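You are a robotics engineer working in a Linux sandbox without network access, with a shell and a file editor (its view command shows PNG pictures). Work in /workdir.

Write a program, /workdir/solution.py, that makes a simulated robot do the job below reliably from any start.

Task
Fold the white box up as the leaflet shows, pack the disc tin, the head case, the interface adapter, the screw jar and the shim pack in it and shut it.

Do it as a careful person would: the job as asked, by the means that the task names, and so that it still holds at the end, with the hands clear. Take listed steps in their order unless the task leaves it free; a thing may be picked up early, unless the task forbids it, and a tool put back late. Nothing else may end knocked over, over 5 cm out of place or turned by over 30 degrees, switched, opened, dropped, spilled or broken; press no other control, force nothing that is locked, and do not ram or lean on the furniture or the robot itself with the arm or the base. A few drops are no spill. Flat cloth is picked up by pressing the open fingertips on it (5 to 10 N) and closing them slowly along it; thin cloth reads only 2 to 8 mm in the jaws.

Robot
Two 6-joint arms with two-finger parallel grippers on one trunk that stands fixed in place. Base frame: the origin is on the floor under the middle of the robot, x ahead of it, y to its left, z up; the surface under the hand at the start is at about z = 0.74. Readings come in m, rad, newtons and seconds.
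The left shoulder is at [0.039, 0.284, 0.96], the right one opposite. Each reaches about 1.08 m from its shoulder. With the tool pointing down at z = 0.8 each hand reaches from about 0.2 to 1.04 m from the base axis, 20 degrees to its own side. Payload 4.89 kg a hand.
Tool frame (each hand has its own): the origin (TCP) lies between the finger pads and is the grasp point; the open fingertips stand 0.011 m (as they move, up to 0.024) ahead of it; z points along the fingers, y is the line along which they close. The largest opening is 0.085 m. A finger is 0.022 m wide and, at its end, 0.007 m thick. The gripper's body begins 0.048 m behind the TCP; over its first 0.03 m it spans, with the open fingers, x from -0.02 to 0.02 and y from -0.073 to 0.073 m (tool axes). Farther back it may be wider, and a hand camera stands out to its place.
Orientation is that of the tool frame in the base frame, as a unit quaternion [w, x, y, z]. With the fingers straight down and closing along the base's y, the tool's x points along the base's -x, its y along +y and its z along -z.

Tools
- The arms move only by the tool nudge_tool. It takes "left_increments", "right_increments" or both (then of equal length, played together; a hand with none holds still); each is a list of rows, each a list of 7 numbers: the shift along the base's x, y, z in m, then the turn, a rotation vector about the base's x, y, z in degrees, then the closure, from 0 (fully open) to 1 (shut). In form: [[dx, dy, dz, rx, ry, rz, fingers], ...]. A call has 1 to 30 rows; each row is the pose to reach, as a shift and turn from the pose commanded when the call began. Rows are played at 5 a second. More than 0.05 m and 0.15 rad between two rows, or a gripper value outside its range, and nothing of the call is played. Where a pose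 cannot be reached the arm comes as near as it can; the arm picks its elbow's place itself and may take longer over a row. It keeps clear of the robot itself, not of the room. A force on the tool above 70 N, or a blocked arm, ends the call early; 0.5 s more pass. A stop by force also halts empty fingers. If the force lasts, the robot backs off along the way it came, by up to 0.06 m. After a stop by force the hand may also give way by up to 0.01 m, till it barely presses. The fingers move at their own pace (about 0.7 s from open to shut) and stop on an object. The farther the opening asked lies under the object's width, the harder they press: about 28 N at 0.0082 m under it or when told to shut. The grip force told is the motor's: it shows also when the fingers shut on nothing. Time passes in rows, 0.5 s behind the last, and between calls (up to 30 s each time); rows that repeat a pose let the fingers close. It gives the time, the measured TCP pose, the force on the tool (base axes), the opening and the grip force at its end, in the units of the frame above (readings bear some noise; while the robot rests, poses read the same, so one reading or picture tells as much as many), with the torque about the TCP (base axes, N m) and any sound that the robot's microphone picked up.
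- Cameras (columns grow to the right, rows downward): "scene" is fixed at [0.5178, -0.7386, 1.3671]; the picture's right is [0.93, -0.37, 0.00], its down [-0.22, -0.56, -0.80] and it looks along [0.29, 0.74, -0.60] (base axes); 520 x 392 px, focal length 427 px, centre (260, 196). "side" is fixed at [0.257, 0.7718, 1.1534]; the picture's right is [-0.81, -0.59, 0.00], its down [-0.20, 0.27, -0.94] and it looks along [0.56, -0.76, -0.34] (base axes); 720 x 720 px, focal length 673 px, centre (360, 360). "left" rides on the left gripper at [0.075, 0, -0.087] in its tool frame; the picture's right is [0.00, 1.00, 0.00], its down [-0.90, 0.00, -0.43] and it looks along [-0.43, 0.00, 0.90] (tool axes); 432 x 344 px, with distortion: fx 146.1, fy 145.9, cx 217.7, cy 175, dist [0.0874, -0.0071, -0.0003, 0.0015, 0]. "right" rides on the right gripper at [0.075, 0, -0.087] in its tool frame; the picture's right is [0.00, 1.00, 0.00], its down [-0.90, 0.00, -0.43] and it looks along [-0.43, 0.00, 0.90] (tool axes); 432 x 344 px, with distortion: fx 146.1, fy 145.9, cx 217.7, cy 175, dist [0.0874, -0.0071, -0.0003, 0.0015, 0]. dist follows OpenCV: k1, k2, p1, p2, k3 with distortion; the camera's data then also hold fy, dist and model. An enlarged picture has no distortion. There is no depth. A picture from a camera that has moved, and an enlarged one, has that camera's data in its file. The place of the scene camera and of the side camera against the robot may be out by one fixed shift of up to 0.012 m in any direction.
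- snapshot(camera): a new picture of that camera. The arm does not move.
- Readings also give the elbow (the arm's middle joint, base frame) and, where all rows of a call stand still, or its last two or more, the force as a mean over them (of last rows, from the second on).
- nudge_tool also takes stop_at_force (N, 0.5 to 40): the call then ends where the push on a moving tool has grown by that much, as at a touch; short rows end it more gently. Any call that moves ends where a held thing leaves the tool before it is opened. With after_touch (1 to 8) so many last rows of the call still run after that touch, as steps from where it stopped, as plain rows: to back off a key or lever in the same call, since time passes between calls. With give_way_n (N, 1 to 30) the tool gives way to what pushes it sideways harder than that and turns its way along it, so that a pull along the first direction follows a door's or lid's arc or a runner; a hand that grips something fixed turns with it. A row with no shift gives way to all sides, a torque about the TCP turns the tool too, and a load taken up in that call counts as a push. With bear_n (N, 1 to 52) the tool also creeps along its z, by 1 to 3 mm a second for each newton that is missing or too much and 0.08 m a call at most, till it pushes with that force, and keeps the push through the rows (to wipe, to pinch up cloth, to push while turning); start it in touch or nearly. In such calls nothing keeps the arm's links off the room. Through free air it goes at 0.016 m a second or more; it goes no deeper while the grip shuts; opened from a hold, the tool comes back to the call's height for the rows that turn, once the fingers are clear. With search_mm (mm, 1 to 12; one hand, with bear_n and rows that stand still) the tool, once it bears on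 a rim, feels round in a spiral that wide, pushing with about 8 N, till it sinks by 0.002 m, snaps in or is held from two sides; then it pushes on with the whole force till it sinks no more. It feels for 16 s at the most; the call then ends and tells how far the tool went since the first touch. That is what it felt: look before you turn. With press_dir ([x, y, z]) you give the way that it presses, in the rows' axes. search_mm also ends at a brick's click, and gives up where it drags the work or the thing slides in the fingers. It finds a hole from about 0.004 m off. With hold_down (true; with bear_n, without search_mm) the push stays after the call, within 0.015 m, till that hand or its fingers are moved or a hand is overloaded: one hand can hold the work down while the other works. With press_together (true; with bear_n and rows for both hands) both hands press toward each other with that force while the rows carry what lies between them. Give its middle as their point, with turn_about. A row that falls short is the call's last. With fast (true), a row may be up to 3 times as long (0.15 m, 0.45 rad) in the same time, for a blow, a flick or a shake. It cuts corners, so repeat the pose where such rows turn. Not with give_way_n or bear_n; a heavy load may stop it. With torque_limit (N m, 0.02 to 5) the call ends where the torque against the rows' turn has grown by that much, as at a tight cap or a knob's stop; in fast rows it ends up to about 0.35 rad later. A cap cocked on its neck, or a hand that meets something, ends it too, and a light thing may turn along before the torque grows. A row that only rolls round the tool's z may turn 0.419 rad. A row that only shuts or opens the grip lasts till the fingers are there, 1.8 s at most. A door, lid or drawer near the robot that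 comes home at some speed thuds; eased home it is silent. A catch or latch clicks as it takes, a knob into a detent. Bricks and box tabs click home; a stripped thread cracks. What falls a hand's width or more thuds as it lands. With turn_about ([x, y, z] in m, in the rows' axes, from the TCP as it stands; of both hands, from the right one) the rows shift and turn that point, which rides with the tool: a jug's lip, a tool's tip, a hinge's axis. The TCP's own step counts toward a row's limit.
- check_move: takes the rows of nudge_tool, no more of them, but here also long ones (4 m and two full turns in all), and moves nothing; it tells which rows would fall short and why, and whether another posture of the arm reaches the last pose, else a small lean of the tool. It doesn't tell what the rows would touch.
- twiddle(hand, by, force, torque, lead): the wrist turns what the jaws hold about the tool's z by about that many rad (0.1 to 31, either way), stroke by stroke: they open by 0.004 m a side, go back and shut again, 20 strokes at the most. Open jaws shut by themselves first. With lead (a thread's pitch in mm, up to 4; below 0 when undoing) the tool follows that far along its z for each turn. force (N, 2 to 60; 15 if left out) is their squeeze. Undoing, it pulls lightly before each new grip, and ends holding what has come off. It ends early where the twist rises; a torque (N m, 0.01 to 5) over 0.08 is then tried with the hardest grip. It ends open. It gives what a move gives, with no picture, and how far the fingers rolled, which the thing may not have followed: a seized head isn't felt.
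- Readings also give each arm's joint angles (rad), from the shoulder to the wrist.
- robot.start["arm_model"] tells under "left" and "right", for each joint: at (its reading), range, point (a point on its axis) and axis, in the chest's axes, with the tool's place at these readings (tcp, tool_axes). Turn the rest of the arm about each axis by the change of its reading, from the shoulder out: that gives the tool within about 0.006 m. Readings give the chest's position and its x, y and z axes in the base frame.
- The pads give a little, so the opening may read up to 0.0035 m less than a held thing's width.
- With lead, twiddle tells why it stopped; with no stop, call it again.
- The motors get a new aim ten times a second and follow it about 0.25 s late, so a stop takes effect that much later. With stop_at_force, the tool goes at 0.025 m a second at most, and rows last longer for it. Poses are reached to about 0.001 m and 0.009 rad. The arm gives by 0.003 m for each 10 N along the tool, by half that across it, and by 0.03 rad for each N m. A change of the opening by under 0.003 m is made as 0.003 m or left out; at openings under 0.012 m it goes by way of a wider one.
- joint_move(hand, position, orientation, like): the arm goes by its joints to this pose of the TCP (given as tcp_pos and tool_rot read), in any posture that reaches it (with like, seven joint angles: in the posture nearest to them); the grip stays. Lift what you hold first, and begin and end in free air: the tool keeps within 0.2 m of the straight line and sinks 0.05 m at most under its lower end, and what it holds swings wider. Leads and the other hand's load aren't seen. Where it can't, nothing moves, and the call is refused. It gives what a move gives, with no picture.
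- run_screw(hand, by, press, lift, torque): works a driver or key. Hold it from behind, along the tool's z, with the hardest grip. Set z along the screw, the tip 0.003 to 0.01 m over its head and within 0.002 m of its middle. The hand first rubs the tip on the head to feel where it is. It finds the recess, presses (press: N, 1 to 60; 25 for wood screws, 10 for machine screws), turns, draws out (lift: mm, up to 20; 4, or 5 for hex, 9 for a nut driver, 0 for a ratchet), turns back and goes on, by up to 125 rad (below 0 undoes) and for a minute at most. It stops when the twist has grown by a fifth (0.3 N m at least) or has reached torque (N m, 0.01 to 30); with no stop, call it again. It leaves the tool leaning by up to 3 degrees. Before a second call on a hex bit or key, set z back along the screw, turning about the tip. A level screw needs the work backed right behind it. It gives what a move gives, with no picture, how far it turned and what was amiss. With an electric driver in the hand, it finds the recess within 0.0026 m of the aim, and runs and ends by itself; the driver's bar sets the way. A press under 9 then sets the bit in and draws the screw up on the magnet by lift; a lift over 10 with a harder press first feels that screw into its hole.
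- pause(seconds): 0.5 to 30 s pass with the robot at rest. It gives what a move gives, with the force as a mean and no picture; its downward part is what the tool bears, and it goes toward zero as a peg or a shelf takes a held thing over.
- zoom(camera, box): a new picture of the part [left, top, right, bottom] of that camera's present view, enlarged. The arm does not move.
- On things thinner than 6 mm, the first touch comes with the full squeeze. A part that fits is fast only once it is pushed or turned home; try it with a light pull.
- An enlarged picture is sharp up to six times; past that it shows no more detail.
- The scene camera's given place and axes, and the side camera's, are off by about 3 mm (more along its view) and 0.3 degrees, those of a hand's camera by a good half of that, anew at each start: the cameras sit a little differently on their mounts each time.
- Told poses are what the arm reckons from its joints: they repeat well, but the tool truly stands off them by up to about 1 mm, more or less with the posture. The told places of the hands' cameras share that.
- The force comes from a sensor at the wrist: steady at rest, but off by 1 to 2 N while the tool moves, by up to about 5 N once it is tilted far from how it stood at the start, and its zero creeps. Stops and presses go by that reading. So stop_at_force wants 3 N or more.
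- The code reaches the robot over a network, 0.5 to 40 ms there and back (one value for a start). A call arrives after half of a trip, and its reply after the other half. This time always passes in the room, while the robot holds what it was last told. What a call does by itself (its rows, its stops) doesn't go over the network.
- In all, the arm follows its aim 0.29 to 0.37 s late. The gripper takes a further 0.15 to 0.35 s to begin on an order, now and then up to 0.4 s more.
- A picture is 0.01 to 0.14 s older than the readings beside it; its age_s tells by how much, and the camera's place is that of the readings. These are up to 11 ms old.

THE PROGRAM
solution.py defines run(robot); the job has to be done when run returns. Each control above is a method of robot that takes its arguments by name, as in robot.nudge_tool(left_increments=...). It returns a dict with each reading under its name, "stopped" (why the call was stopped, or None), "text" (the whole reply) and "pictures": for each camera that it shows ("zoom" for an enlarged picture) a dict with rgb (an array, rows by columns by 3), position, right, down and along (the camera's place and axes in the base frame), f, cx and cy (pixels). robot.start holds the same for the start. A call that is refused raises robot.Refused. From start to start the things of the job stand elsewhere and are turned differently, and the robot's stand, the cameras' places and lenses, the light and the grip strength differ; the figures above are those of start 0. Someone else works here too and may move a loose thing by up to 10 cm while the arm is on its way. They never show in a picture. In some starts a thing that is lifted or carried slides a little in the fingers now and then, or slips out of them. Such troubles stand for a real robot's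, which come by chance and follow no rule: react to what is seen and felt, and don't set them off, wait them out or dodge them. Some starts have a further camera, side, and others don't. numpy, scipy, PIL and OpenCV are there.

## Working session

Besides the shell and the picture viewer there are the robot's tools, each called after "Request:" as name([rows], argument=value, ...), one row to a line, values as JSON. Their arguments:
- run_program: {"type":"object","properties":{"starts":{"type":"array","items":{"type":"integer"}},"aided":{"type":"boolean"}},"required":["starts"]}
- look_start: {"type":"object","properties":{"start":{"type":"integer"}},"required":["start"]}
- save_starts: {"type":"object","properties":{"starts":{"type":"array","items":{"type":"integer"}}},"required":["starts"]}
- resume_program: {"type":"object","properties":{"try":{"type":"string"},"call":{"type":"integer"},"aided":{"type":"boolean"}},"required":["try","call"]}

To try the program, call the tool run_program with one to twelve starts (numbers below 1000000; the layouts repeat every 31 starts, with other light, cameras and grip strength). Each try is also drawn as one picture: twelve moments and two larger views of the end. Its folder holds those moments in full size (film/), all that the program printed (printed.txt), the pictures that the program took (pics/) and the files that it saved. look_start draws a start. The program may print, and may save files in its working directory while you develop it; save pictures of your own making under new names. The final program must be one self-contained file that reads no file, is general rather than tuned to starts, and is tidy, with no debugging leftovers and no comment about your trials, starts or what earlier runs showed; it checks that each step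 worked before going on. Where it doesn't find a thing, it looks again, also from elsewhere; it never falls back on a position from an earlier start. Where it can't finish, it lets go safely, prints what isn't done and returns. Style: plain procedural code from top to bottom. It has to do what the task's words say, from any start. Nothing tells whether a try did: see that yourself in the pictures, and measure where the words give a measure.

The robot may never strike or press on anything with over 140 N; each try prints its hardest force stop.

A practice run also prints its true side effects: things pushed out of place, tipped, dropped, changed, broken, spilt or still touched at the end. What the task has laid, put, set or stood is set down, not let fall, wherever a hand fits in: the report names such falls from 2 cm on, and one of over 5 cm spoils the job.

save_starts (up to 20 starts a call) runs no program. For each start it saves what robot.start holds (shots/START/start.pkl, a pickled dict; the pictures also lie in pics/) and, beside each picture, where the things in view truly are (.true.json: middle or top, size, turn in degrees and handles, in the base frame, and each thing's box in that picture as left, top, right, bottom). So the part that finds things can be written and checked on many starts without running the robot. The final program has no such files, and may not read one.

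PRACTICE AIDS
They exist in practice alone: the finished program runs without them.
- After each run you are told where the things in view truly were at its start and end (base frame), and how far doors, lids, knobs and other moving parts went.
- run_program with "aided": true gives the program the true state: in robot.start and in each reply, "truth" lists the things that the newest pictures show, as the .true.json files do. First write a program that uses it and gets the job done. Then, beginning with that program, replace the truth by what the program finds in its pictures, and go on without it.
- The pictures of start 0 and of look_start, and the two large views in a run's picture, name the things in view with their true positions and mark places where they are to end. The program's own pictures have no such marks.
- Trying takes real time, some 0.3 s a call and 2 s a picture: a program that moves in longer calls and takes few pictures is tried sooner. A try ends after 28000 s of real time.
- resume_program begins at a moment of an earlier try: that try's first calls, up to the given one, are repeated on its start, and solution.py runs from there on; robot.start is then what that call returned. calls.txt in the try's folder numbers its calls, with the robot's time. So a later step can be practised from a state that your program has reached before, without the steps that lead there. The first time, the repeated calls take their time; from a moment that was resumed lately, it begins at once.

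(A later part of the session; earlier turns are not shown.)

View /tmp/s.png

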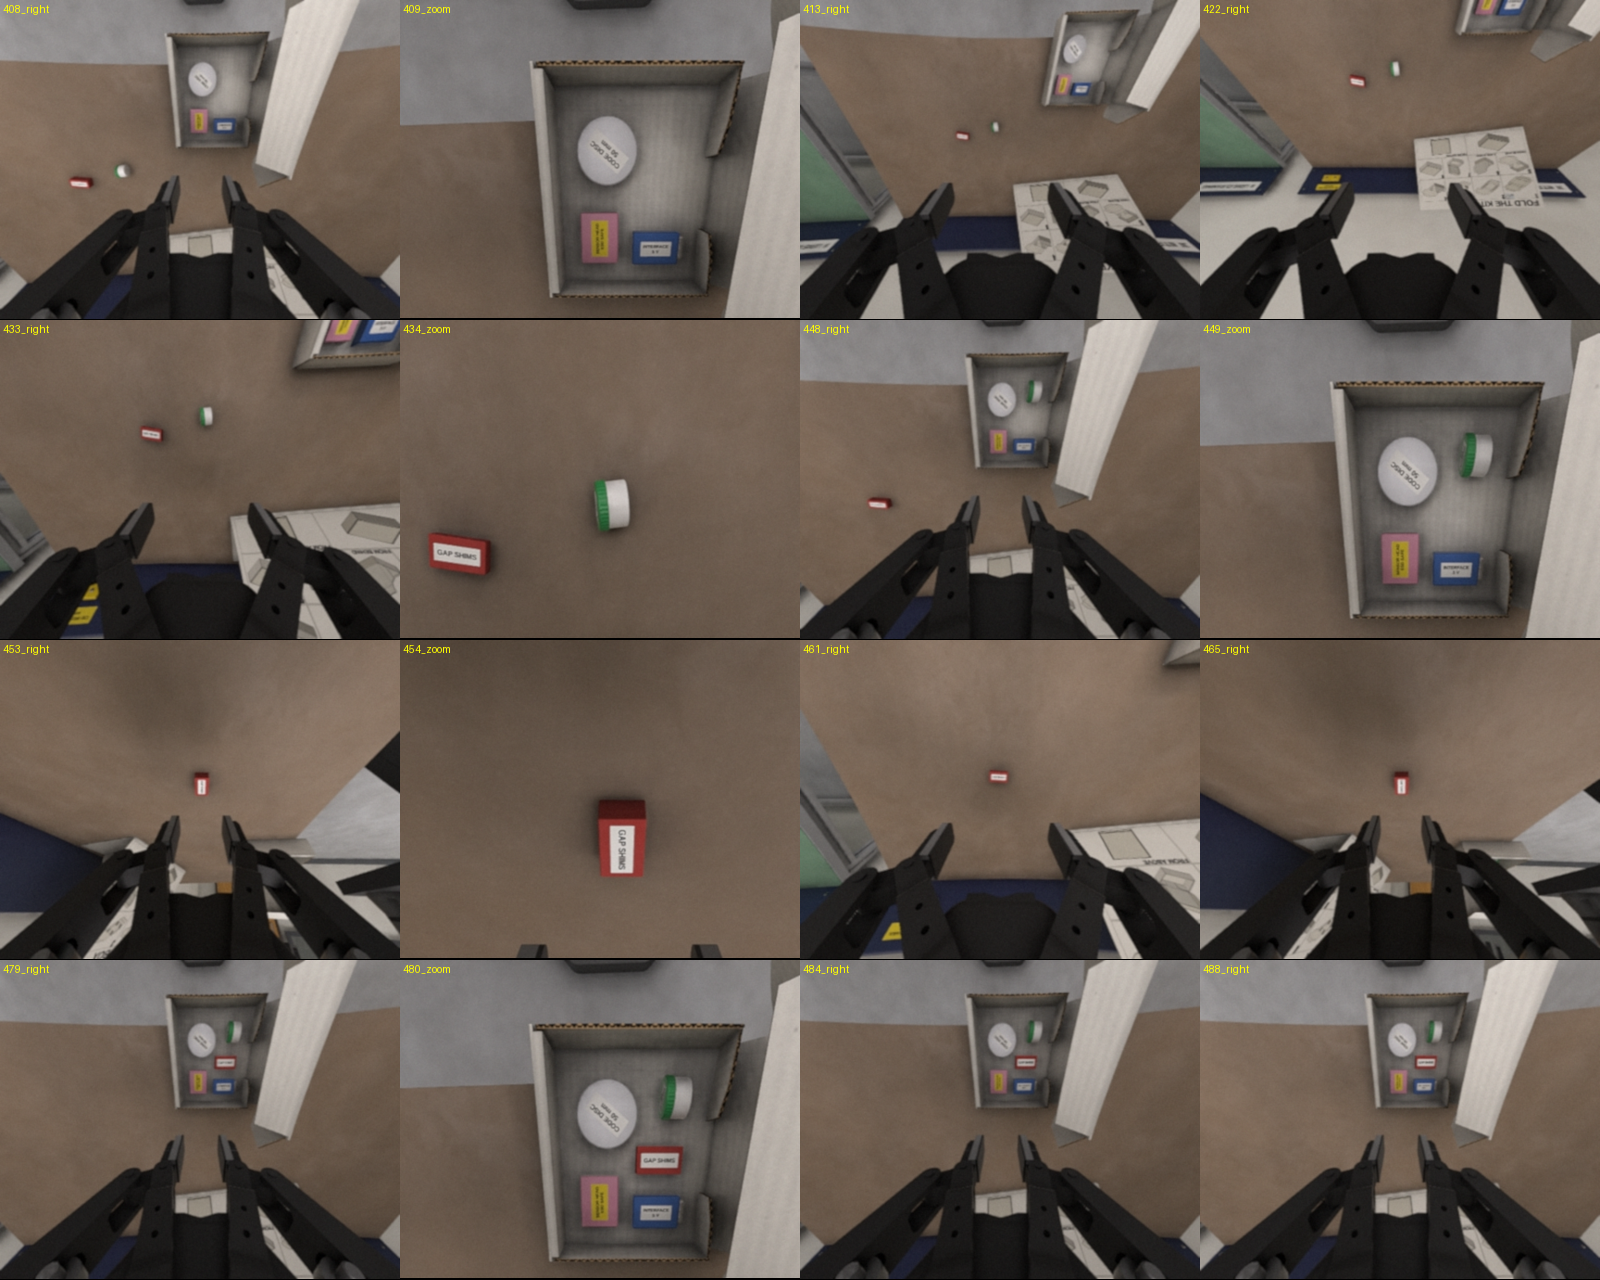

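```bash
cd /workdir && sed -n 1,520p solution.py
```

```text
"""Fold the white box, pack the five kit parts in it and shut it.

Lengths are in mm and angles in degrees. The work frame is the robot's base frame lifted to the
bench top, and mirrored where the blank lies the other way round, so that the box's front always
faces the hand F and its lid the hand B. The box frame has its origin in the middle of the box's
floor, y toward the lid and x away from the robot.
"""
import re
from types import SimpleNamespace

import cv2
import numpy as np
from scipy.optimize import least_squares
from scipy.spatial.transform import Rotation

F, B = -1, 1
X, Y, UP = np.eye(3)
DOWN = np.diag([-1.0, 1.0, -1.0])
BENCH_TOP = np.array([0, 0, 740.0])
SHOULDER = {hand: np.array([60, 420 * hand, 220.0]) for hand in (F, B)}
OPEN, SHUT = 85.0, 0.0

# In the tool's axes: the hand camera, the end of the shut fingers and the corners of that end.
LENS = np.array([75.0, 0, -87])
TIP = (0, 0, 24)
TIP_CORNERS = np.array([[x, y, z] for x in (-11.0, 11.0) for y, z in ((-6, 24), (6, 24), (-13, 18), (13, 18))])

# All that is known so far: the robot's last reply, the box's place, the parts' places and the map of the bench.
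S = SimpleNamespace()


class Failed(Exception):
    """A step that could not be done."""


def require(result, trouble):
    if not result:
        raise Failed(trouble)
    return result


# ---------------------------------------------------------------- geometry

def unit(v):
    return np.asarray(v, float) / np.linalg.norm(v)


def turn(axis, degrees):
    return Rotation.from_rotvec(np.radians(degrees) * axis).as_matrix()


def blend(R0, R1, share):
    return Rotation.from_rotvec(Rotation.from_matrix(R1 @ R0.T).as_rotvec() * share).as_matrix() @ R0


def angle_between(R0, R1):
    return np.degrees(Rotation.from_matrix(R1 @ R0.T).magnitude())


def heading(azimuth):
    return turn(UP, azimuth) @ X


def rise(u, degrees):
    """The level direction u, raised by an angle."""
    return u * np.cos(np.radians(degrees)) + UP * np.sin(np.radians(degrees))


def orient(z, x):
    z = unit(z)
    x = unit(x - z * (z @ x))
    return np.stack([x, np.cross(z, x), z], 1)


def lean(azimuth, tilt, camera=-1):
    """Tool with its wrist leaning toward an azimuth, the camera on its upper (1) or lower (-1) side."""
    u = heading(azimuth)
    return orient(-rise(u, 90 - tilt), camera * rise(u, 180 - tilt))


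def slant(azimuth, tilt, camera=1):
    """Like lean, but rolled so that the fingers' flat side lies along a crease that runs in y."""
    z = -rise(heading(azimuth), 90 - tilt)
    x = np.cross(z, Y)
    return orient(z, camera * x * np.sign(x[2]))


def upper_tip(R):
    return 11 * np.sign(R[2, 0]), 0, 24


def lower_tip(R):
    return -11 * np.sign(R[2, 0]), 0, 24


def tip_length(width):
    """How far the fingertips stand ahead of the TCP at an opening."""
    return np.sqrt(57 ** 2 - max(width / 2 - 6, 0) ** 2) - 33


def joints(hand, p, R):
    """The wrist's bend and roll for a pose, the arm's stretch (1 is straight) and the wrist's radius."""
    wrist = p - 242 * R[:, 2] - SHOULDER[hand]
    radius = np.hypot(*wrist[:2])
    u = heading(np.degrees(np.arctan2(wrist[1], wrist[0]) + hand * np.arcsin(min(1, 134 / radius))))
    link = unit(np.cross(R[:, 2], np.cross(UP, u)))
    end = wrist - 100 * link
    roll = np.degrees(np.arctan2(np.cross(link, R[:, 0]) @ R[:, 2], -link @ R[:, 0]))
    return roll, np.hypot(end @ u, end[2]) / 817, radius


def reachable(hand, p, R):
    roll, stretch, radius = joints(hand, p, R)
    return abs(roll) < 168 and stretch < 0.985 and radius > 305


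def within_reach(hand, p, R):
    """The pose, leaned about the fingertips toward the shoulder if the arm is too short for it."""
    tip = p + R @ TIP
    axis = unit(np.cross(R[:, 2], tip - SHOULDER[hand]))
    for angle in np.arange(0, 30, 0.25):
        leaned = turn(axis, angle) @ R
        if joints(hand, tip - leaned @ TIP, leaned)[1] < 0.99:
            break
    return tip - leaned @ TIP, leaned


# ---------------------------------------------------------------- readings and moves

def side(hand):
    return 'left' if hand * S.mirror[1] > 0 else 'right'


def pose(hand):
    w, x, y, z = S.reply[side(hand) + '_tool_rot']
    R = Rotation.from_quat([x, y, z, w]).as_matrix() * np.outer(S.mirror, S.mirror)
    return 1000 * S.mirror * S.reply[side(hand) + '_tcp_pos'] - BENCH_TOP, R


def force(hand):
    """The force on the tool, in the box's axes."""
    return S.axes.T @ (S.mirror * S.reply[side(hand) + '_ft_force'])


def opening(hand):
    return 1000 * S.reply[side(hand) + '_opening']


def set_box(x, y, yaw):
    S.box = np.array([x, y, yaw])
    S.origin, S.axes = np.array([x, y, 0.0]), turn(UP, yaw)


def spot(*P):
    """A point of the box frame in the work frame."""
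    return S.origin + S.axes @ P


def at(P, R, point=TIP, width=None):
    """The waypoint that puts a point of the tool on P; P and R are in the box frame."""
    return spot(*(P - R @ point)), S.axes @ R, width


def shifted(hand, shift, width=None):
    return pose(hand)[0] + S.axes @ shift, None, width


def jaws(width):
    return None, None, width


def rows_for(paths, step):
    """Cut the hands' waypoints (position, orientation, opening; None keeps one) into rows of equal number."""
    last = {hand: (*pose(hand), S.width[side(hand)]) for hand in paths}
    rows = {hand: [] for hand in paths}
    for points in zip(*paths.values()):
        goal = {hand: [old if new is None else new for old, new in zip(last[hand], point)]
                for hand, point in zip(paths, points)}
        goal = {hand: (*within_reach(hand, p, R), width) for hand, (p, R, width) in goal.items()}
        count = max(max(np.linalg.norm(goal[hand][0] - last[hand][0]) / step,
                        angle_between(last[hand][1], goal[hand][1]) / 8.3, 1) for hand in paths)
        for hand, (p, R, width) in goal.items():
            for t in np.linspace(0, 1, int(np.ceil(count)) + 1)[1:]:
                rows[hand].append((last[hand][0] + t * (p - last[hand][0]), blend(last[hand][1], R, t), width))
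        last = goal
    return rows


def increment(base, row):
    shift = S.mirror * (row[0] - base[0]) / 1000
    rotation = Rotation.from_matrix(row[1] @ base[1].T * np.outer(S.mirror, S.mirror)).as_rotvec()
    return [float(v) for v in (*shift, *np.degrees(rotation), np.clip(1 - row[2] / OPEN, 0, 1))]


def play(paths, step=45, carrying=False, **options):
    """Move the hands through their waypoints, `step` mm a row. Returns why it was stopped, or None."""
    rows = rows_for(paths, step)
    base = {hand: pose(hand) for hand in paths}
    hitches = 0
    while any(rows.values()):
        count = min(30, *map(len, rows.values()))
        while any(angle_between(base[hand][1], row[1]) > 165 for hand in rows for row in rows[hand][:count]):
            count -= 1
        increments = {side(hand) + '_increments': [increment(base[hand], row) for row in rows[hand][:count]]
                      for hand in rows}
        S.reply = S.robot.nudge_tool(**increments, **options)
        stopped, text = S.reply['stopped'], S.reply['text']
        S.clicks += sum(line.count('click') for line in text.split('\n') if line.startswith('heard'))
        last_row = re.search(r'(?:stopped in|as far as the arm can:) row (\d+)', text)
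        if last_row:
            count = np.clip(int(last_row.group(1)) - bool(stopped), 1, count)
        for hand in rows:
            base[hand], S.width[side(hand)] = rows[hand][count - 1], rows[hand][count - 1][2]
            del rows[hand][:count]
        if stopped and (carrying or 'held thing left' not in stopped):
            return stopped
        if stopped or last_row:
            hitches += 1
            if hitches > 10:
                return 'the arm does not get there'
            rows, base = rows_for(rows, step + 1), {hand: pose(hand) for hand in paths}
    return None


def wait(seconds):
    S.reply = S.robot.pause(seconds=seconds)


def flight(hand, p, R, width=None, height=230):
    """Waypoints to a pose by way of a safe height, rolling the wrist within its range."""
    p0, R0 = pose(hand)
    high0, high = (q + UP * max(0, height - q[2]) for q in (p0, p))
    roll = joints(hand, high, R)[0] - joints(hand, high0, R0)[0]
    halfway = blend(R0 @ turn(UP, -roll / 2), R @ turn(UP, roll / 2), 0.5)
    return [(high0, R0, None), ((high0 + high) / 2, halfway, width), (high, R, width), (p, R, width)]


def park(*hands):
    """Take hands out of the way, unless they are there already."""
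    places = {hand: np.array([560, 400 * hand, 260.0]) for hand in hands}
    paths = {hand: flight(hand, p, DOWN) for hand, p in places.items() if np.linalg.norm(pose(hand)[0] - p) > 10}
    if paths:
        play(paths)


# ---------------------------------------------------------------- pictures

def as_view(hand, data):
    """A picture of a hand's camera: its colours, and the camera's data in the work frame."""
    rgb = np.asarray(data['rgb'], np.float32)
    logs = np.log(cv2.GaussianBlur(rgb, (0, 0), 1.0) + 8)
    light = (rgb.mean(2) / 255) ** 2.2
    view = SimpleNamespace(
        side=side(hand), tool=pose(hand)[1], size=np.array(rgb.shape[1::-1]),
        planes=np.dstack([logs[..., 0] - logs[..., 1], logs[..., 2] - logs[..., 1], light]),
        told_place=1000 * S.mirror * data['position'] - BENCH_TOP,
        told_axes=S.mirror * [data['right'], data['down'], data['along']],
        focal=np.array([data['f'], data.get('fy', data['f'])]), centre=np.array([data['cx'], data['cy']]),
        dist=data.get('dist', np.zeros(5)))
    apply_mount(view)
    return view


def apply_mount(view):
    """Correct a view's camera by what is known of its shift (mm) and twist (mrad) on the hand."""
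    shift, twist = S.mount[view.side].reshape(2, 3) @ view.tool.T
    view.place = view.told_place + shift
    view.axes = view.told_axes @ Rotation.from_rotvec(twist / 1000).as_matrix().T


def project(view, P):
    d = (P - view.place) @ view.axes.T
    x, y = d[..., 0] / np.maximum(d[..., 2], 1), d[..., 1] / np.maximum(d[..., 2], 1)
    k1, k2, p1, p2, _ = view.dist
    r2 = np.minimum(x * x + y * y, 6)
    k = 1 + k1 * r2 + k2 * r2 ** 2
    return view.centre + view.focal * np.stack([x * k + 2 * p1 * x * y + p2 * (r2 + 2 * x * x),
                                                y * k + 2 * p2 * x * y + p1 * (r2 + 2 * y * y)], -1)


def sample(view, P):
    """Redness, blueness (both against the bench's) and brightness at points; NaN where they are out of sight."""
    pixels = project(view, P).reshape(-1, P.shape[-2], 2).astype(np.float32) - 0.5
    values = cv2.remap(view.planes, pixels[..., 0], pixels[..., 1], cv2.INTER_LINEAR,
                       borderValue=(np.nan,) * 3).reshape(P.shape)
    ray = (P - view.place) @ view.tool
    values[ray[..., 0] < -0.55 * ray[..., 2]] = np.nan
    return values - [*S.bench_colour[view.side], 0]


def look(hand, spots, radius):
    """Enlarged pictures of the squares around some spots."""
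    wait(0.5)
    whole = as_view(hand, S.robot.snapshot(camera=side(hand))['pictures'][side(hand)])
    views = []
    for spot in spots:
        pixels = project(whole, spot + radius * np.array([X + Y, X - Y, Y - X, -X - Y]))
        low, high = np.clip(pixels.min(0), 0, whole.size), np.clip(pixels.max(0), 0, whole.size)
        if min(high - low) > 16:
            reply = S.robot.zoom(camera=side(hand), box=[int(v) for v in (*low, *high)])
            views.append(as_view(hand, reply['pictures']['zoom']))
    return views


def grid(x0, x1, y0, y1, cell, z):
    xs, ys = np.meshgrid(np.arange(x0, x1, cell), np.arange(y0, y1, cell), indexing='ij')
    return np.dstack([xs, ys, np.full(xs.shape, z)]).astype(float)


def is_bench(colours):
    return np.hypot(colours[..., 0], colours[..., 1]) < 0.085


def is_grey(colours):
    return np.hypot(colours[..., 0] + 0.13, colours[..., 1] - 0.135) < 0.095


def disc(radius):
    return cv2.getStructuringElement(cv2.MORPH_ELLIPSE, (2 * int(radius) + 1,) * 2)


def clearance(taken, cell):
    """Each cell's distance from the nearest taken one."""
    return cell * cv2.distanceTransform((~taken).astype(np.uint8), cv2.DIST_L2, 5)


def trace(view, points, normals, reach):
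    """Where something pale ends near each point, along its normal. Returns which were found, and where."""
    offsets = np.arange(-reach - 2, reach + 2.01, 0.25)
    across = np.cross(normals, UP)[:, None, None] * np.linspace(-2, 2, 5)[:, None, None]
    colours = sample(view, points[:, None, None] + across + normals[:, None, None] * offsets[:, None]).mean(1)
    light = np.nan_to_num(colours[..., 2], nan=1)
    inner, outer = light[:, :-16], light[:, 16:]
    drop = np.where(is_grey(colours[:, :-16]) & (outer > 0.05 * inner), light[:, 5:-11] - light[:, 11:-5], 0)
    best = drop.argmax(1)
    rows = np.arange(len(points))
    near_best = abs(np.arange(drop.shape[1]) - best[:, None]) < 9
    weights = np.maximum(drop - 0.5 * drop.max(1, keepdims=True), 0) * near_best
    edge = (weights @ offsets[8:-8]) / (weights.sum(1) + 1e-9)
    found = (np.isfinite(colours).all((1, 2)) & (outer[rows, best] < 0.75 * inner[rows, best])
             & (drop[rows, best] > 0.1 * inner[rows, best]) & (abs(edge) < reach - 0.7))
    return found, points + normals * edge[:, None]


# ---------------------------------------------------------------- finding the box

# The outline of the flat blank and some edges of the box, in the box frame; each stands for its mirror image, too.
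HALF_BLANK = np.array([(0, -177), (30, -177), (31, -180), (64, -180), (65, -177), (81.5, -177), (84, -132.5),
                       (123, -132.5), (132.7, -114), (134.7, -75), (134.7, 75), (132.7, 108), (123, 128), (82, 130),
                       (98, 140), (122, 176), (122, 246), (82, 261), (77, 267), (65, 307.5), (0, 307.5)])
BLANK = np.vstack([HALF_BLANK, HALF_BLANK[-2:0:-1] * [-1, 1]])
FRONT_EDGES = [((3, -177), (25, -177)), ((35, -180.3), (60, -180.3)), ((81.4, -173), (83.5, -137))]
SIDE_EDGES = [((94, -133.2), (119, -133.2)), ((132.7, -110), (132.7, -80)), ((134.7, -70), (134.7, 70)),
              ((132.7, 80), (132.7, 104))]
LID_EDGES = [((122, 180), (122, 242)), ((116, 247.6), (88, 258.6)), ((75.5, 272), (66.7, 303)),
             ((60, 307.5), (3, 307.5))]
OPEN_RIM = [((3, -77.7), (82, -77.7)), ((84.5, -62), (84.5, 30))]
SHUT_RIM = [((3, -77.7), (82, -77.7)), ((82.4, -62), (82.4, 66)), ((82, 77.5), (3, 77.5))]


def edge_points(edges):
    """Points and outward normals along straight edges of the box and along their mirror images."""
    points, normals = [], []
    for a, b in np.array(edges, float):
        along = np.linspace(a, b, int(np.linalg.norm(b - a) / 6) + 2)
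        for flip in (np.array([1, 1]), np.array([-1, 1])):
            points += [(*(flip * p), 0) for p in along]
            normals += [(*(flip * unit([b[1] - a[1], a[0] - b[0]])), 0)] * len(along)
    return np.array(points), np.array(normals)


def edge_errors(change, sightings):
    """How far the sighted edges lie off the box's, after a change of the box's place and of the two mounts."""
    box, errors = S.box + change[:3], []
    for view, where, points, normals in sightings:
        shift, twist = (change[3:9] if view.side == 'left' else change[9:]).reshape(2, 3) @ view.tool.T
        place, ray = view.place + shift, where - view.place
        ray = ray + np.cross(twist / 1000, ray)
        where = place + ray * (where[:, 2:] - place[2]) / ray[:, 2:]
        errors.append((((where - [box[0], box[1], 0]) @ turn(UP, box[2]) - points) * normals).sum(1))
    return np.concatenate(errors)


def fit_box(views, edges, reach=10, height=3, calibrate=False, slack=1.5):
    """Correct the box's place by level edges at a height. Returns whether enough of them were seen and fit.

    Views from several poses of both hands can correct the cameras' mounts as well.
    """
    points, normals = edge_points(edges)
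    free = 15 if calibrate else 3
    for width in (reach, 7, 5):
        sightings = []
        for view in views:
            apply_mount(view)
            P, N = S.origin + points @ S.axes.T, normals @ S.axes.T
            P[:, 2] = height - 3 * (((view.place - P) * N).sum(1) > 0)
            found, where = trace(view, P, N, width)
            sightings.append((view, where[found], points[found], normals[found]))
        if sum(len(sighting[1]) for sighting in sightings) < 25:
            return False
        mounts = np.r_[S.mount['left'], S.mount['right']]

        def cost(q):
            change = np.r_[q, np.zeros(15 - free)]
            errors = edge_errors(change, sightings)
            return np.r_[0.25 * errors / np.sqrt(1 + abs(errors) / 0.5), 0.02 * q[:3], 0.45 * (mounts + change[3:])]

        change = np.r_[least_squares(cost, np.zeros(free), ftol=1e-4).x, np.zeros(15 - free)]
        good = abs(edge_errors(change, sightings)) < slack
        set_box(*(S.box + change[:3]))
        S.mount = dict(zip(('left', 'right'), (mounts + change[3:]).reshape(2, 6)))
    support = abs(np.concatenate([sighting[3] for sighting in sightings])[good]).sum(0)
    return good.mean() > 0.6 and min(support[:2]) > 8


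# ---------------------------------------------------------------- surveying the bench

CELL = 4
MAP = grid(500, 1200, -640, 640, CELL, 0)


def map_index(P):
    cells = np.round((np.asarray(P)[..., :2] - MAP[0, 0, :2]) / CELL).astype(int)
    return tuple(np.moveaxis(np.clip(cells, 0, np.array(MAP.shape[:2]) - 1), -1, 0))


def footprint(outline):
    """The map's cells inside an outline that is given in the work frame."""
    corners = np.round((outline[:, :2] - MAP[0, 0, :2]) / CELL)[:, ::-1].astype(np.int32)
    return cv2.fillPoly(np.zeros(MAP.shape[:2], np.uint8), [corners], 1) > 0


def blank_outline(box):
    return box[:2] + BLANK @ turn(UP, box[2])[:2, :2].T


def learn_bench_colour(views):
    """The bench is the brownest thing that covers much of the view."""
    for name in {view.side for view in views}:
        S.bench_colour[name] = np.zeros(2)
        colours = np.array([sample(view, MAP[30:110, 40:-40]) for view in views if view.side == name]).reshape(-1, 3)
        colours = colours[np.isfinite(colours[:, 0]), :2]
        brown = colours[:, 0] - colours[:, 1]
        S.bench_colour[name] = np.median(colours[abs(brown - np.percentile(brown, 75)) < 0.08], 0)


def bench_edge(views):
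    """The bench's near edge as the line x = slope * y + offset."""
    strip, points = grid(480, 720, -480, 480, 2, 0)[:, ::5], []
    for view in views:
        colours = sample(view, strip)
        inside = cv2.blur(is_bench(colours).astype(np.float32), (1, 6))
        outside = cv2.blur((colours[..., 1] - colours[..., 0] > 0.13).astype(np.float32), (1, 6))
        step = inside[6:] + outside[:-6]
        points += [strip[row + 3, column, :2] - [1, 0] for column, row in enumerate(step.argmax(0))
                   if step[row, column] > 1.6 and inside[:row, column].max(initial=0) < 0.6]
    if len(points) < 20:
        return None
    x, y = np.transpose(points)
    near = abs(x - np.median(x)) < 25
    for limit in (10, 5, 3):
        line = np.polyfit(y[near], x[near], 1)
        near = abs(x - np.polyval(line, y)) < limit
    return line


def match_blank(pale):
    """The place and turn at which the blank's outline fits a map of pale (1) and brown (-1) cells best."""
    best, size = (-np.inf,), 86
    padded = np.pad(pale.astype(np.float32), size)
    for yaw in range(-180, 180, 2):
        corners = np.round(size + blank_outline(np.array([0, 0, yaw])) / CELL)[:, ::-1].astype(np.int32)
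        inside = cv2.fillPoly(np.zeros((2 * size + 1,) * 2, np.float32), [corners], 1)
        scores = cv2.matchTemplate(padded, inside - 2 * (cv2.dilate(inside, disc(4)) - inside), cv2.TM_CCORR)
        cell = np.unravel_index(scores.argmax(), scores.shape)
        best = max(best, (scores[cell], *MAP[cell][:2], yaw))
    return best[1:]


def map_bench(views):
    """Find the bench's edge, the blank and the free bench in the views. Returns whether it did."""
    learn_bench_colour(views)
    colours = np.array([sample(view, MAP) for view in views])
    bench, grey = is_bench(colours).any(0), is_grey(colours).any(0)
    S.edge = bench_edge(views)
    if S.edge is None:
        return False
    set_box(*match_blank((1.0 * grey - bench) * (MAP[..., 0] > np.polyval(S.edge, MAP[..., 1]))))
    if not fit_box(views, FRONT_EDGES + SIDE_EDGES + LID_EDGES, 14, calibrate=True):
        return False
    S.edge = bench_edge(views)
    bench |= clearance(footprint(blank_outline(S.box)), CELL) < 8
    bench &= MAP[..., 0] > np.polyval(S.edge, MAP[..., 1])
    S.bench = cv2.morphologyEx(bench.astype(np.uint8), cv2.MORPH_CLOSE, disc(1)) > 0
    return True


# ---------------------------------------------------------------- finding the parts

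def face(sizes, level, colour=None, fill=0):
    """How a part shows from one side.

    sizes: length, width and height as it lies flat, and as it shows when it has fallen on its side; level: the middle
    height of what shows; colour: a test on redness, blueness and brightness, or None for a grey disc; fill: how well
    it must fill its shape, to tell it from shadows and labels.
    """
    return SimpleNamespace(sizes=sizes, level=level, colour=colour, fill=fill)


def part(name, place, tilt, grip, *faces):
    """A part of the kit.

    place and tilt: where it goes in the box and how far the tool leans there, to clear the lid and the front wall;
    grip: whether the jaws close along (0) or across (90) it there; faces: its top, and its underside if that differs.
    """
    return SimpleNamespace(name=name, place=place, tilt=tilt, grip=grip, faces=faces, size=faces[0].sizes[0],
                           dropped=False)


def green(r, b, _):
```

```bash
cd /workdir && sed -n 520,1000p solution.py
```

```text
def green(r, b, _):
    return (r < -0.35) & (b < 0.05) & (b > r)


def red(r, b, _):
    return (r > 0.22) & (b > -0.15) & (b < 0.02 + 0.45 * r)


def blue(r, b, _):
    return (r < -0.15) & (b > 0.31)


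def pink(r, b, _):
    return (r > 0.08) & (b > 0.13) & (b > 0.55 * r)


def black_or_pink(r, b, light):
    return (np.hypot(r + 0.13, b - 0.135) < 0.11) & (light < 0.075) | pink(r, b, light)


PARTS = [
    part('disc tin', (-36, -24), 15, 0, face([(53, 53, 17)], 17, fill=0.58)),
    part('head case', (38, -30), 15, 0, face([(48, 36, 18), (48, 18, 36)], 15, pink),
         face([(47, 35, 18), (48, 18, 36)], 9, black_or_pink, fill=0.7)),
    part('interface adapter', (48, 26), 25, 90, face([(46, 32, 16), (46, 16, 32)], 8, blue)),
    part('screw jar', (-48, 27), 25, 0, face([(32, 32, 21), (32, 8, 32)], 17, green),
         face([(30, 30, 21)], 21, fill=0.78)),
    part('shim pack', (0, 26), 25, 90, face([(42, 24, 16), (42, 16, 24)], 8, red)),
]


def is_round(thing):
    return thing.size[0] == thing.size[1]


def has_fallen(thing):
    return thing.size != thing.faces[0].sizes[0]


def coloured_blobs(shown, sizes, view, cells, colours):
    """Blobs of a face's colour and about its size, as (misfit, x, y, yaw, size). A slanting view stretches them."""
    mask = cv2.morphologyEx(shown.colour(*np.moveaxis(colours, -1, 0)).astype(np.uint8), cv2.MORPH_OPEN, disc(1))
    hidden = clearance(np.isnan(colours[..., 0]), 1) < 3
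    blobs = []
    for contour in cv2.findContours(cv2.morphologyEx(mask, cv2.MORPH_CLOSE, disc(8)), cv2.RETR_EXTERNAL,
                                    cv2.CHAIN_APPROX_NONE)[0]:
        columns, rows = contour[:, 0].T
        (x, y), sides, yaw = cv2.minAreaRect(cells[rows, columns, :2].astype(np.float32))
        if hidden[rows, columns].any() or cv2.contourArea(contour) < shown.fill * np.prod(sides):
            continue
        sight = (view.place[:2] - [x, y]) @ turn(UP, yaw)[:2, :2] / view.place[2]
        slope = np.hypot(*sight)
        along, across = sides - 2 * (sizes[0][2] - shown.level) * abs(sight)
        for size in sizes:
            excess = np.sort(sides)[::-1] + 1 - size[:2]
            if excess.min() > -7 and excess.max() < 7 + max(16, size[2]) * slope:
                blobs.append((abs(excess).sum() + 10 * slope, x, y, yaw + 90 * (across > along), size))
    return blobs


def ring(inner, outer):
    """A filter that takes the mean between two radii."""
    radii = np.hypot(*np.mgrid[-40:41, -40:41])
    cells = (radii >= inner) & (radii <= outer)
    return cells / cells.sum()


def grey_discs(shown, sizes, view, cells, colours):
    """Grey discs of a face's size, as (misfit, x, y, yaw, size). On the white card only their shadow sets them off."""
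    radius = sizes[0][0] / 2
    scores = cv2.filter2D(is_grey(colours).astype(np.float32), -1, ring(0, radius - 4))
    if cells[0, 0, 2] > shown.level:
        light = np.log(np.nan_to_num(colours[..., 2], nan=0.1) + 0.02)
        scores *= 0.2 + 0.67 * cv2.filter2D(light, -1, ring(radius - 4, radius - 1) - ring(radius + 1, radius + 4))
    else:
        scores -= cv2.filter2D(np.where(is_bench(colours), 0, np.float32(1)), -1, ring(radius + 4.5, radius + 10))
    cell = np.unravel_index(scores.argmax(), scores.shape)
    if scores[cell] < shown.fill:
        return []
    centre = cells[cell]
    normals = np.array([heading(azimuth) for azimuth in range(0, 360, 10)])
    for _ in range(2):
        found, where = trace(view, centre + radius * normals, normals, 7)
        found &= (normals @ (view.place - centre) < 0.1 * view.place[2])
        if found.sum() < 10:
            return []
        centre = np.r_[least_squares(lambda c: np.hypot(*(where[found, :2] - c).T) - radius, centre[:2],
                                     loss='soft_l1', f_scale=0.5).x, centre[2]]
    errors = abs(np.hypot(*(where[found] - centre)[:, :2].T) - radius)
    return [(20 * (1 - scores[cell]), *centre[:2], 0, sizes[0])] if np.median(errors) < 1.8 else []


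def best_blob(thing, faces, areas, accept=lambda blob: True):
    """The x, y and yaw of the blob that fits best, or None. Notes which way up the part lies.

    Each area is a view and the cells of the surface in it on which the part may lie.
    """
    for shown in faces:
        finder, blobs = coloured_blobs if shown.colour else grey_discs, []
        for view, surface in areas:
            cells = surface + shown.level * UP
            blobs += filter(accept, finder(shown, shown.sizes[:1 + thing.dropped], view, cells, sample(view, cells)))
        if blobs:
            _, *where, thing.size = min(blobs)
            return np.array(where)
    return None


def find_on_bench(thing, views):
    areas, bench = [], clearance(S.bench, CELL)
    for view in views:
        corners = (np.array([[0, 0], [1, 0], [0, 1], [1, 1]]) * view.size - view.centre) / view.focal
        rays = np.c_[corners, np.ones(4)] @ view.axes
        ends = view.place[:2] + rays[:, :2] * view.place[2] / np.maximum(-rays[:, 2:], 0.3)
        low, high = np.maximum(ends.min(0), MAP[0, 0, :2]), np.minimum(ends.max(0), MAP[-1, -1, :2])
        if min(high - low) > 40:
            areas.append((view, grid(low[0], high[0], low[1], high[1], 1, 0)))
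    return best_blob(thing, thing.faces[:1 + thing.dropped], areas,
                     lambda blob: bench[map_index(blob[1:3])] < 45 and abs(blob[2]) < MAP[-1, -1, 1] - 40)


def find_in_box(thing, views):
    floor = S.origin + grid(-88, 89, -72, 77, 1, 3) @ S.axes.T
    return best_blob(thing, thing.faces[:1 + has_fallen(thing)], [(view, floor) for view in views])


def shows_brown(views, start, end, reach):
    """Whether a cut edge of the card, or the bench, shows within reach of most of a line in the box frame."""
    line = np.linspace(start, end, 15)
    across = np.arange(-reach, reach + 0.1, 0.5)[:, None] * unit(np.cross(line[-1] - line[0], UP))
    colours = np.array([sample(view, S.origin + (line[:, None] + across) @ S.axes.T) for view in views])
    return (colours[..., 0] - colours[..., 1] > -0.09).any((0, 2)).mean() > 0.6


# ---------------------------------------------------------------- what is where

def survey_views(spread):
    views = []
    for tilt, x in ((5, 700), (24, 980)):
        R = turn(Y, -tilt) @ DOWN
        play({hand: flight(hand, np.array([670, spread * hand, 475]) - R @ LENS, R, OPEN, 260) for hand in (F, B)})
        for hand in (F, B):
            views += look(hand, [np.array([x, y * hand, 0]) for y in (130, 430)], 190)
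    return views


def note_parts(views, things):
    """Note where some parts lie on the bench. Returns whether all of them were seen."""
    for thing in things:
        S.parts[thing.name] = find_on_bench(thing, views)
    return all(S.parts[thing.name] is not None for thing in things)


def survey_bench():
    """Find the flat blank and all parts; mirror the work frame if the blank's front faces the left hand."""
    views = []
    for spread in (210, 340, 170, 420):
        views += survey_views(spread)
        if not map_bench(views):
            views = []
        elif abs((S.box[2] + 180) % 360 - 180) > 90:
            S.mirror, views = S.mirror * [1, -1, 1], []
            S.mount = {name: np.zeros(6) for name in S.mount}
        elif note_parts(views, PARTS):
            return
    raise Failed('the blank and the five parts were not all found')


def search_part(thing):
    """Look over the whole bench for a part that is no longer where it was seen. Returns whether it was found."""
    found = any(note_parts(survey_views(spread), [thing]) for spread in (210, 340, 420))
    park(F, B)
    return found


def in_box(thing):
    where = S.parts[thing.name]
    return S.folded and where is not None and (abs((where[:2] - S.box[:2]) @ S.axes[:2, :2]) < [86, 76]).all()


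def room(p, R, width, taking=None):
    """The gap that the gripper keeps at a pose from the leaflet, the folded box and the parts that it is not taking."""
    half, tip = width / 2, tip_length(width)
    outline = [(x, y, z) for x in (-11, 11) for y, z in ((half, tip), (half + 13, tip - 6), (half + 29, tip - 49))]
    outline += [(-20, 73, -66), (20, 73, -66), (100, 20, -86), (100, 20, -126), (-58, 20, -83), (-58, 20, -126)]
    P = p + np.vstack([outline, np.multiply(outline, [1, -1, 1])]) @ R.T
    gaps = [S.from_leaflet[map_index(P - 0.4 * P[:, 2:] * X)].min() - CELL]
    for thing in PARTS:
        where, low = S.parts[thing.name], P[P[:, 2] < 26]
        if thing is not taking and where is not None and len(low):
            local = abs((low[:, :2] - where[:2]) @ turn(UP, where[2])[:2, :2])
            gaps.append((np.hypot(*local.T) - thing.size[0] / 2 if is_round(thing)
                         else (local - np.divide(thing.size[:2], 2)).max(1)).min())
    if S.folded:
        Q = (P - S.origin) @ S.axes
        if in_box(taking):
            gaps.append(np.maximum(([85, 70] - abs(Q[:, :2])).min(1), Q[:, 2] - 46).min())
        else:
            gaps.append((abs(Q - [0, 14, 0]) - [88, 92, 52]).max(1).min())
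        gaps.append((abs(Q - [0, 75, 118]) - [122, 37, 66]).max(1).min())
    return min(gaps)


# ---------------------------------------------------------------- picking and placing

LOW = 38  # height at which a part is carried


def grasp_pose(thing, grasp, x, y, floor, azimuth=None, tilt=None):
    """The pose that holds a part which stands at x, y on a floor, with the fingertips just above that floor."""
    R = lean(grasp.azimuth if azimuth is None else azimuth, grasp.tilt if tilt is None else tilt)
    level, slope = 0.7 * min(thing.size[2], 21), np.radians(abs(grasp.tilt))
    ahead = tip_length(grasp.width) - (level - 5.5 - 11 * np.sin(slope)) / np.cos(slope)
    return np.array([x, y, floor + level]) - ahead * R[:, 2], R


def nearer_hand(thing):
    return B if S.parts[thing.name][1] > (S.box[1] + 20 if S.folded else 0) and not in_box(thing) else F


def plan_grasp(thing, to_pack):
    """The best way to take a part, or None. To pack it, the tilt and the side of the grip are given."""
    x, y, yaw = S.parts[thing.name]
    hand, inside, options = nearer_hand(thing), in_box(thing), []
    home = np.degrees(np.arctan2(SHOULDER[hand][1] - y, SHOULDER[hand][0] - x)) % 360
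    if is_round(thing):
        ways = [(home + off, thing.size[0], 0, 0) for off in range(-80, 81, 20)]
    else:
        ways = [(yaw + grip + 90 + flip + skew, thing.size[grip // 90], abs(skew), grip != thing.grip)
                for grip in ([thing.grip] if to_pack or has_fallen(thing) else (0, 90)) for flip in (0, 180)
                for skew in ((0,) if to_pack else (0, -12, 12, -24, 24))]
    for azimuth, width, skew, awkward in ways:
        off = abs((azimuth - home + 180) % 360 - 180)
        for tilt in ((thing.tilt,) if to_pack else (0, 10, 25, 33, 40, -15, -25, -35)):
            grasp = SimpleNamespace(hand=hand, azimuth=azimuth % 360, tilt=tilt, width=width, floor=3 * inside,
                                    wide=min(OPEN, width + (9 if inside else 16) + 0.6 * skew + 5 * awkward))
            p, R = grasp_pose(thing, grasp, x, y, grasp.floor)
            gap = min(room(p - back * R[:, 2], R, grasp.wide, thing) for back in (0, 40, 80, 120))
            if off < 100 and gap > (0 if inside else 2) and reachable(hand, p, R):
                cost = 0.1 * off + abs(tilt - 10) + 3 * skew + 25 * awkward - 2 * min(gap, 12)
                options.append((cost, len(options), grasp))
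    return min(options)[2] if options else None


def holds(grasp):
    return 11 < opening(grasp.hand) < grasp.width + 9


def take(thing, grasp):
    """Close the jaws on a part and lift it a little. Returns whether it came up; if not, the hand backs off."""
    hand = grasp.hand
    p, R = grasp_pose(thing, grasp, *S.parts[thing.name][:2], grasp.floor)
    play({hand: [(p - 32 * R[:, 2], R, None)]}, step=25)
    if not play({hand: [(p, R, None)]}, step=5, stop_at_force=7):
        play({hand: [jaws(SHUT)] * 2})
        if holds(grasp) and not play({hand: [(p + LOW * UP, R, None)]}, step=12, carrying=True) and holds(grasp):
            return True
    thing.dropped = True
    play({hand: [jaws(grasp.wide)] * 2 + [(p - 70 * R[:, 2], R, None)]}, step=25)
    return False


def look_down_on(thing):
    """Look at a part from as straight above as the arm can, to see which way up it lies. Returns whether it showed."""
    hand, (x, y, _) = nearer_hand(thing), S.parts[thing.name]
    p = np.array([x, y, 320]) - DOWN @ LENS
    shift = next((shift for shift in range(0, 400, 10) if joints(hand, p - shift * X, DOWN)[1] < 0.95), 400)
    park(-hand)
    play({hand: flight(hand, p - shift * X, DOWN, OPEN)})
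    return note_parts(look(hand, [np.array([x, y, 10])], 100), [thing])


def still_there(thing, grasp):
    """Take a last look from the pose before the grasp, and correct the grasp. Returns whether it can be made."""
    expected = S.parts[thing.name]
    if not note_parts(look(grasp.hand, [np.r_[expected[:2], 10]], 80), [thing]):
        return False
    change = S.parts[thing.name] - expected
    turned = 0 if is_round(thing) else (change[2] + 90) % 180 - 90
    grasp.azimuth += turned
    return np.hypot(*change[:2]) < 8 and abs(turned) < 8


def pick(thing, to_pack):
    """Take a part from the bench. Returns the grasp, or None if there is no way."""
    for _ in range(8):
        if S.parts[thing.name] is None and not search_part(thing):
            raise Failed(f'the {thing.name} was not found')
        if thing.dropped and not look_down_on(thing):
            continue
        grasp = plan_grasp(thing, to_pack)
        if grasp is None:
            return None
        p, R = grasp_pose(thing, grasp, *S.parts[thing.name][:2], 0)
        park(-grasp.hand)
        play({grasp.hand: flight(grasp.hand, p - 120 * R[:, 2], R, grasp.wide)})
        if (has_fallen(thing) or still_there(thing, grasp)) and take(thing, grasp):
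            return grasp
    raise Failed(f'the {thing.name} could not be picked up')


def carry(thing, grasp, route, azimuth):
    """Take a held part low along a route of (x, y, height, tilt), turning it on the first leg.

    Returns whether it got there.
    """
    x, y, _ = S.parts[thing.name]
    start = np.array([min(x, 890), y, LOW + grasp.floor, grasp.tilt])
    points = [(start, grasp.azimuth), ((start + route[0]) / 2, (grasp.azimuth + azimuth) / 2)]
    points += [(P, azimuth) for P in route]
    path = [(*grasp_pose(thing, grasp, *P[:3], angle, P[3]), None) for P, angle in points]
    return not play({grasp.hand: path}, step=25, carrying=True)


def set_down(thing, grasp):
    """Lower the part till it stands, let go and lift the hand. Returns whether it was held to the end."""
    hand, p = grasp.hand, pose(grasp.hand)[0]
    p[2] = grasp_pose(thing, grasp, 0, 0, 0)[0][2]
    for height, step, touch in ((12, 8, 7), (-2, 2.5, 4)):
        if holds(grasp):
            play({hand: [(p + height * UP, None, None)]}, step, carrying=True, stop_at_force=touch)
    held = holds(grasp)
    thing.dropped |= not held
    play({hand: [jaws(max(opening(hand), grasp.width) + 9)] * 2 + [(p + 75 * UP, None, None)]}, step=20)
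    return held


def parking_spot(hand):
    """A free spot on the hand's side of the bench, away from the folding."""
    lacks = [50 - clearance(~S.bench, CELL), 58 - S.from_work, -hand * MAP[..., 1]]
    lacks += [92 - np.linalg.norm(MAP[..., :2] - where[:2], axis=2) for where in S.parts.values() if where is not None]
    cost = np.linalg.norm(MAP - [760, 340 * hand, 0], axis=2) + 30 * np.maximum(lacks, 0).sum(0)
    return MAP[np.unravel_index(cost.argmin(), cost.shape)]


def set_aside(thing):
    """Move a part to a spot where it is out of the way and easy to reach."""
    grasp = pick(thing, to_pack=False)
    if grasp is None:
        raise Failed(f'the {thing.name} cannot be reached')
    x, y, _ = parking_spot(grasp.hand)
    arrived = carry(thing, grasp, [(x, y, LOW, grasp.tilt)], 180)
    placed = set_down(thing, grasp) and arrived
    S.parts[thing.name] = np.array([x, y, S.parts[thing.name][2] + 180 - grasp.azimuth]) if placed else None


# ---------------------------------------------------------------- bringing the blank to the bench's edge

def work_place():
    """Where the box is folded: its near side hangs over the bench's edge, so that a finger gets under it."""
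    return np.array([S.edge[1] + 58, 0, -np.degrees(np.arctan(S.edge[0]))])


def carry_path():
    offset = work_place() - S.box
    count = int(max(np.hypot(*offset[:2]) / 12, abs(offset[2]) / 3)) + 2
    return np.linspace(S.box, work_place(), count)[1:]


def map_work_area():
    """Mark what the blank and the hands will sweep over, and how far each cell is from the leaflet."""
    swept = footprint(np.array([(500, -195), (1200, -135), (1200, 255), (830, 255), (790, 330), (500, 330)]))
    for box in [S.box, *carry_path()]:
        ends = np.array([(-60, -205), (60, -205), (60, 332), (-60, 332)]) @ turn(UP, box[2])[:2, :2].T
        swept |= footprint(blank_outline(box)) | footprint(box[:2] + ends)
    S.from_work = clearance(swept, CELL)
    bulky = (clearance(S.bench, CELL) > 42) & (MAP[..., 0] > 850)
    S.from_leaflet = clearance((clearance(bulky, CELL) < 62) & ~S.bench, CELL)


def parts_in_the_way():
    return [thing for thing in PARTS if S.from_work[map_index(S.parts[thing.name])] < 38]


def clamp_pose(hand, width, tilt, gap, z):
    """Open fingertips at the blank's end, `gap` beyond it."""
    end = 307.5 if hand == B else -180.3 if width > 60 else -177
    return at([0, end + hand * gap, z], lean(-90 * hand, tilt), (6, 0, tip_length(width) + 1), width)


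def choose_clamp(hand):
    """The widest, most upright clamp that stays in reach, on the bench and clear of the leaflet."""
    options = []
    for width, tilt in ((OPEN, 0), (OPEN, 12), (40, 0), (40, 12), (40, 24)):
        goal = clamp_pose(hand, width, tilt, 10, 0)
        on_bench = goal[0][0] - abs(goal[1][0, 1]) * width / 2 > np.polyval(S.edge, goal[0][1]) + 8
        options.append((reachable(hand, *goal[:2]), min(room(*goal), 3), on_bench, -len(options), width, tilt))
    return max(options)[-2:]


def carry_blank():
    """Hold the blank lightly between the fingertips of both hands, end to end, and slide it to the work place."""
    clamp = {hand: choose_clamp(hand) for hand in (F, B)}
    play({hand: flight(hand, *clamp_pose(hand, *clamp[hand], 10, 110), height=120) for hand in (F, B)})
    expected = S.box
    views = look(F, [spot(0, -110, 0)], 140) + look(B, [spot(0, 230, 0)], 140)
    if not fit_box(views, FRONT_EDGES + SIDE_EDGES + LID_EDGES, slack=3) or abs(S.box - expected).max() > 6:
        return
    play({hand: [clamp_pose(hand, *clamp[hand], 10, 7)] for hand in (F, B)}, step=25)
    level = {}
    for hand in (F, B):
        goal = clamp_pose(hand, *clamp[hand], 10, -2)
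        play({hand: [goal]}, step=1, stop_at_force=3)
        level[hand] = np.clip(pose(hand)[0][2] - goal[0][2] - 1.3, -1, 1.5)
    gap = 5
    play({hand: [clamp_pose(hand, *clamp[hand], gap, level[hand])] for hand in (F, B)}, step=3)
    idle = force(B)[1] - force(F)[1]
    while force(B)[1] - force(F)[1] - idle < 7 and gap > -6:
        gap -= 1
        play({hand: [clamp_pose(hand, *clamp[hand], gap, level[hand])] for hand in (F, B)})
    if gap > -6:
        paths = {F: [], B: []}
        for box in carry_path():
            set_box(*box)
            for hand in paths:
                paths[hand].append(clamp_pose(hand, *clamp[hand], gap, level[hand]))
        play(paths)
    for z in (1, 2, 90):
        play({hand: [clamp_pose(hand, *clamp[hand], 10, z)] for hand in (F, B)}, step=30)


def prepare():
    """Clear the work area and bring the blank there."""
    for _ in range(8):
        survey_bench()
        map_work_area()
        in_the_way = parts_in_the_way()
        if not in_the_way and (abs(work_place() - S.box) < [4.5, 20, 2]).all():
            return
        for thing in in_the_way:
            set_aside(thing)
        if not in_the_way:
            carry_blank()
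    raise Failed('the blank could not be brought to the edge of the bench')


# ---------------------------------------------------------------- helpers for folding

HOLD_POSE = {F: lean(-90, 20), B: lean(90, 20)}
OVER_FRONT_WALL = lean(-90, 36)
CREEP_S = 7  # seconds for which a crease is held bent, so that it springs back less
COVER = 5.5  # place on the inner wall at which the pads cover its crease


def view_from_above(hand, y, spots=(-70, 70), roll=0, height=320):
    """Pictures across the box at some y, from above that place."""
    play({hand: flight(hand, *at((-10, y, height), turn(UP, roll) @ DOWN, LENS))})
    return look(hand, [spot(x, y, 0) for x in spots], 125)


def calibrate():
    """Look at the flat blank with each wrist rolled three ways, to learn how the cameras sit on the hands."""
    views = []
    for hand, y in ((F, -80), (B, 200)):
        park(-hand)
        for roll in (80, -80, 0):
            views += view_from_above(hand, y, roll=roll)
    found = fit_box(views, FRONT_EDGES + SIDE_EDGES + LID_EDGES, calibrate=True)
    return found


def relocate(hand, y, edges, height=3):
    """Find the box anew by some of its edges. Returns the views, or None if it does not show there."""
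    before = S.box
    for shift in (0, 25 * hand):
        views = view_from_above(hand, y + shift)
        for reach in (10, 25):
            if fit_box(views, edges, reach, height):
                return views
            set_box(*before)
    return None


def look_at_lid():
    return require(relocate(B, 170, LID_EDGES), 'the box was lost from sight')


def look_at_front():
    return require(relocate(F, -130, FRONT_EDGES + LID_EDGES), 'the box was lost from sight')
```

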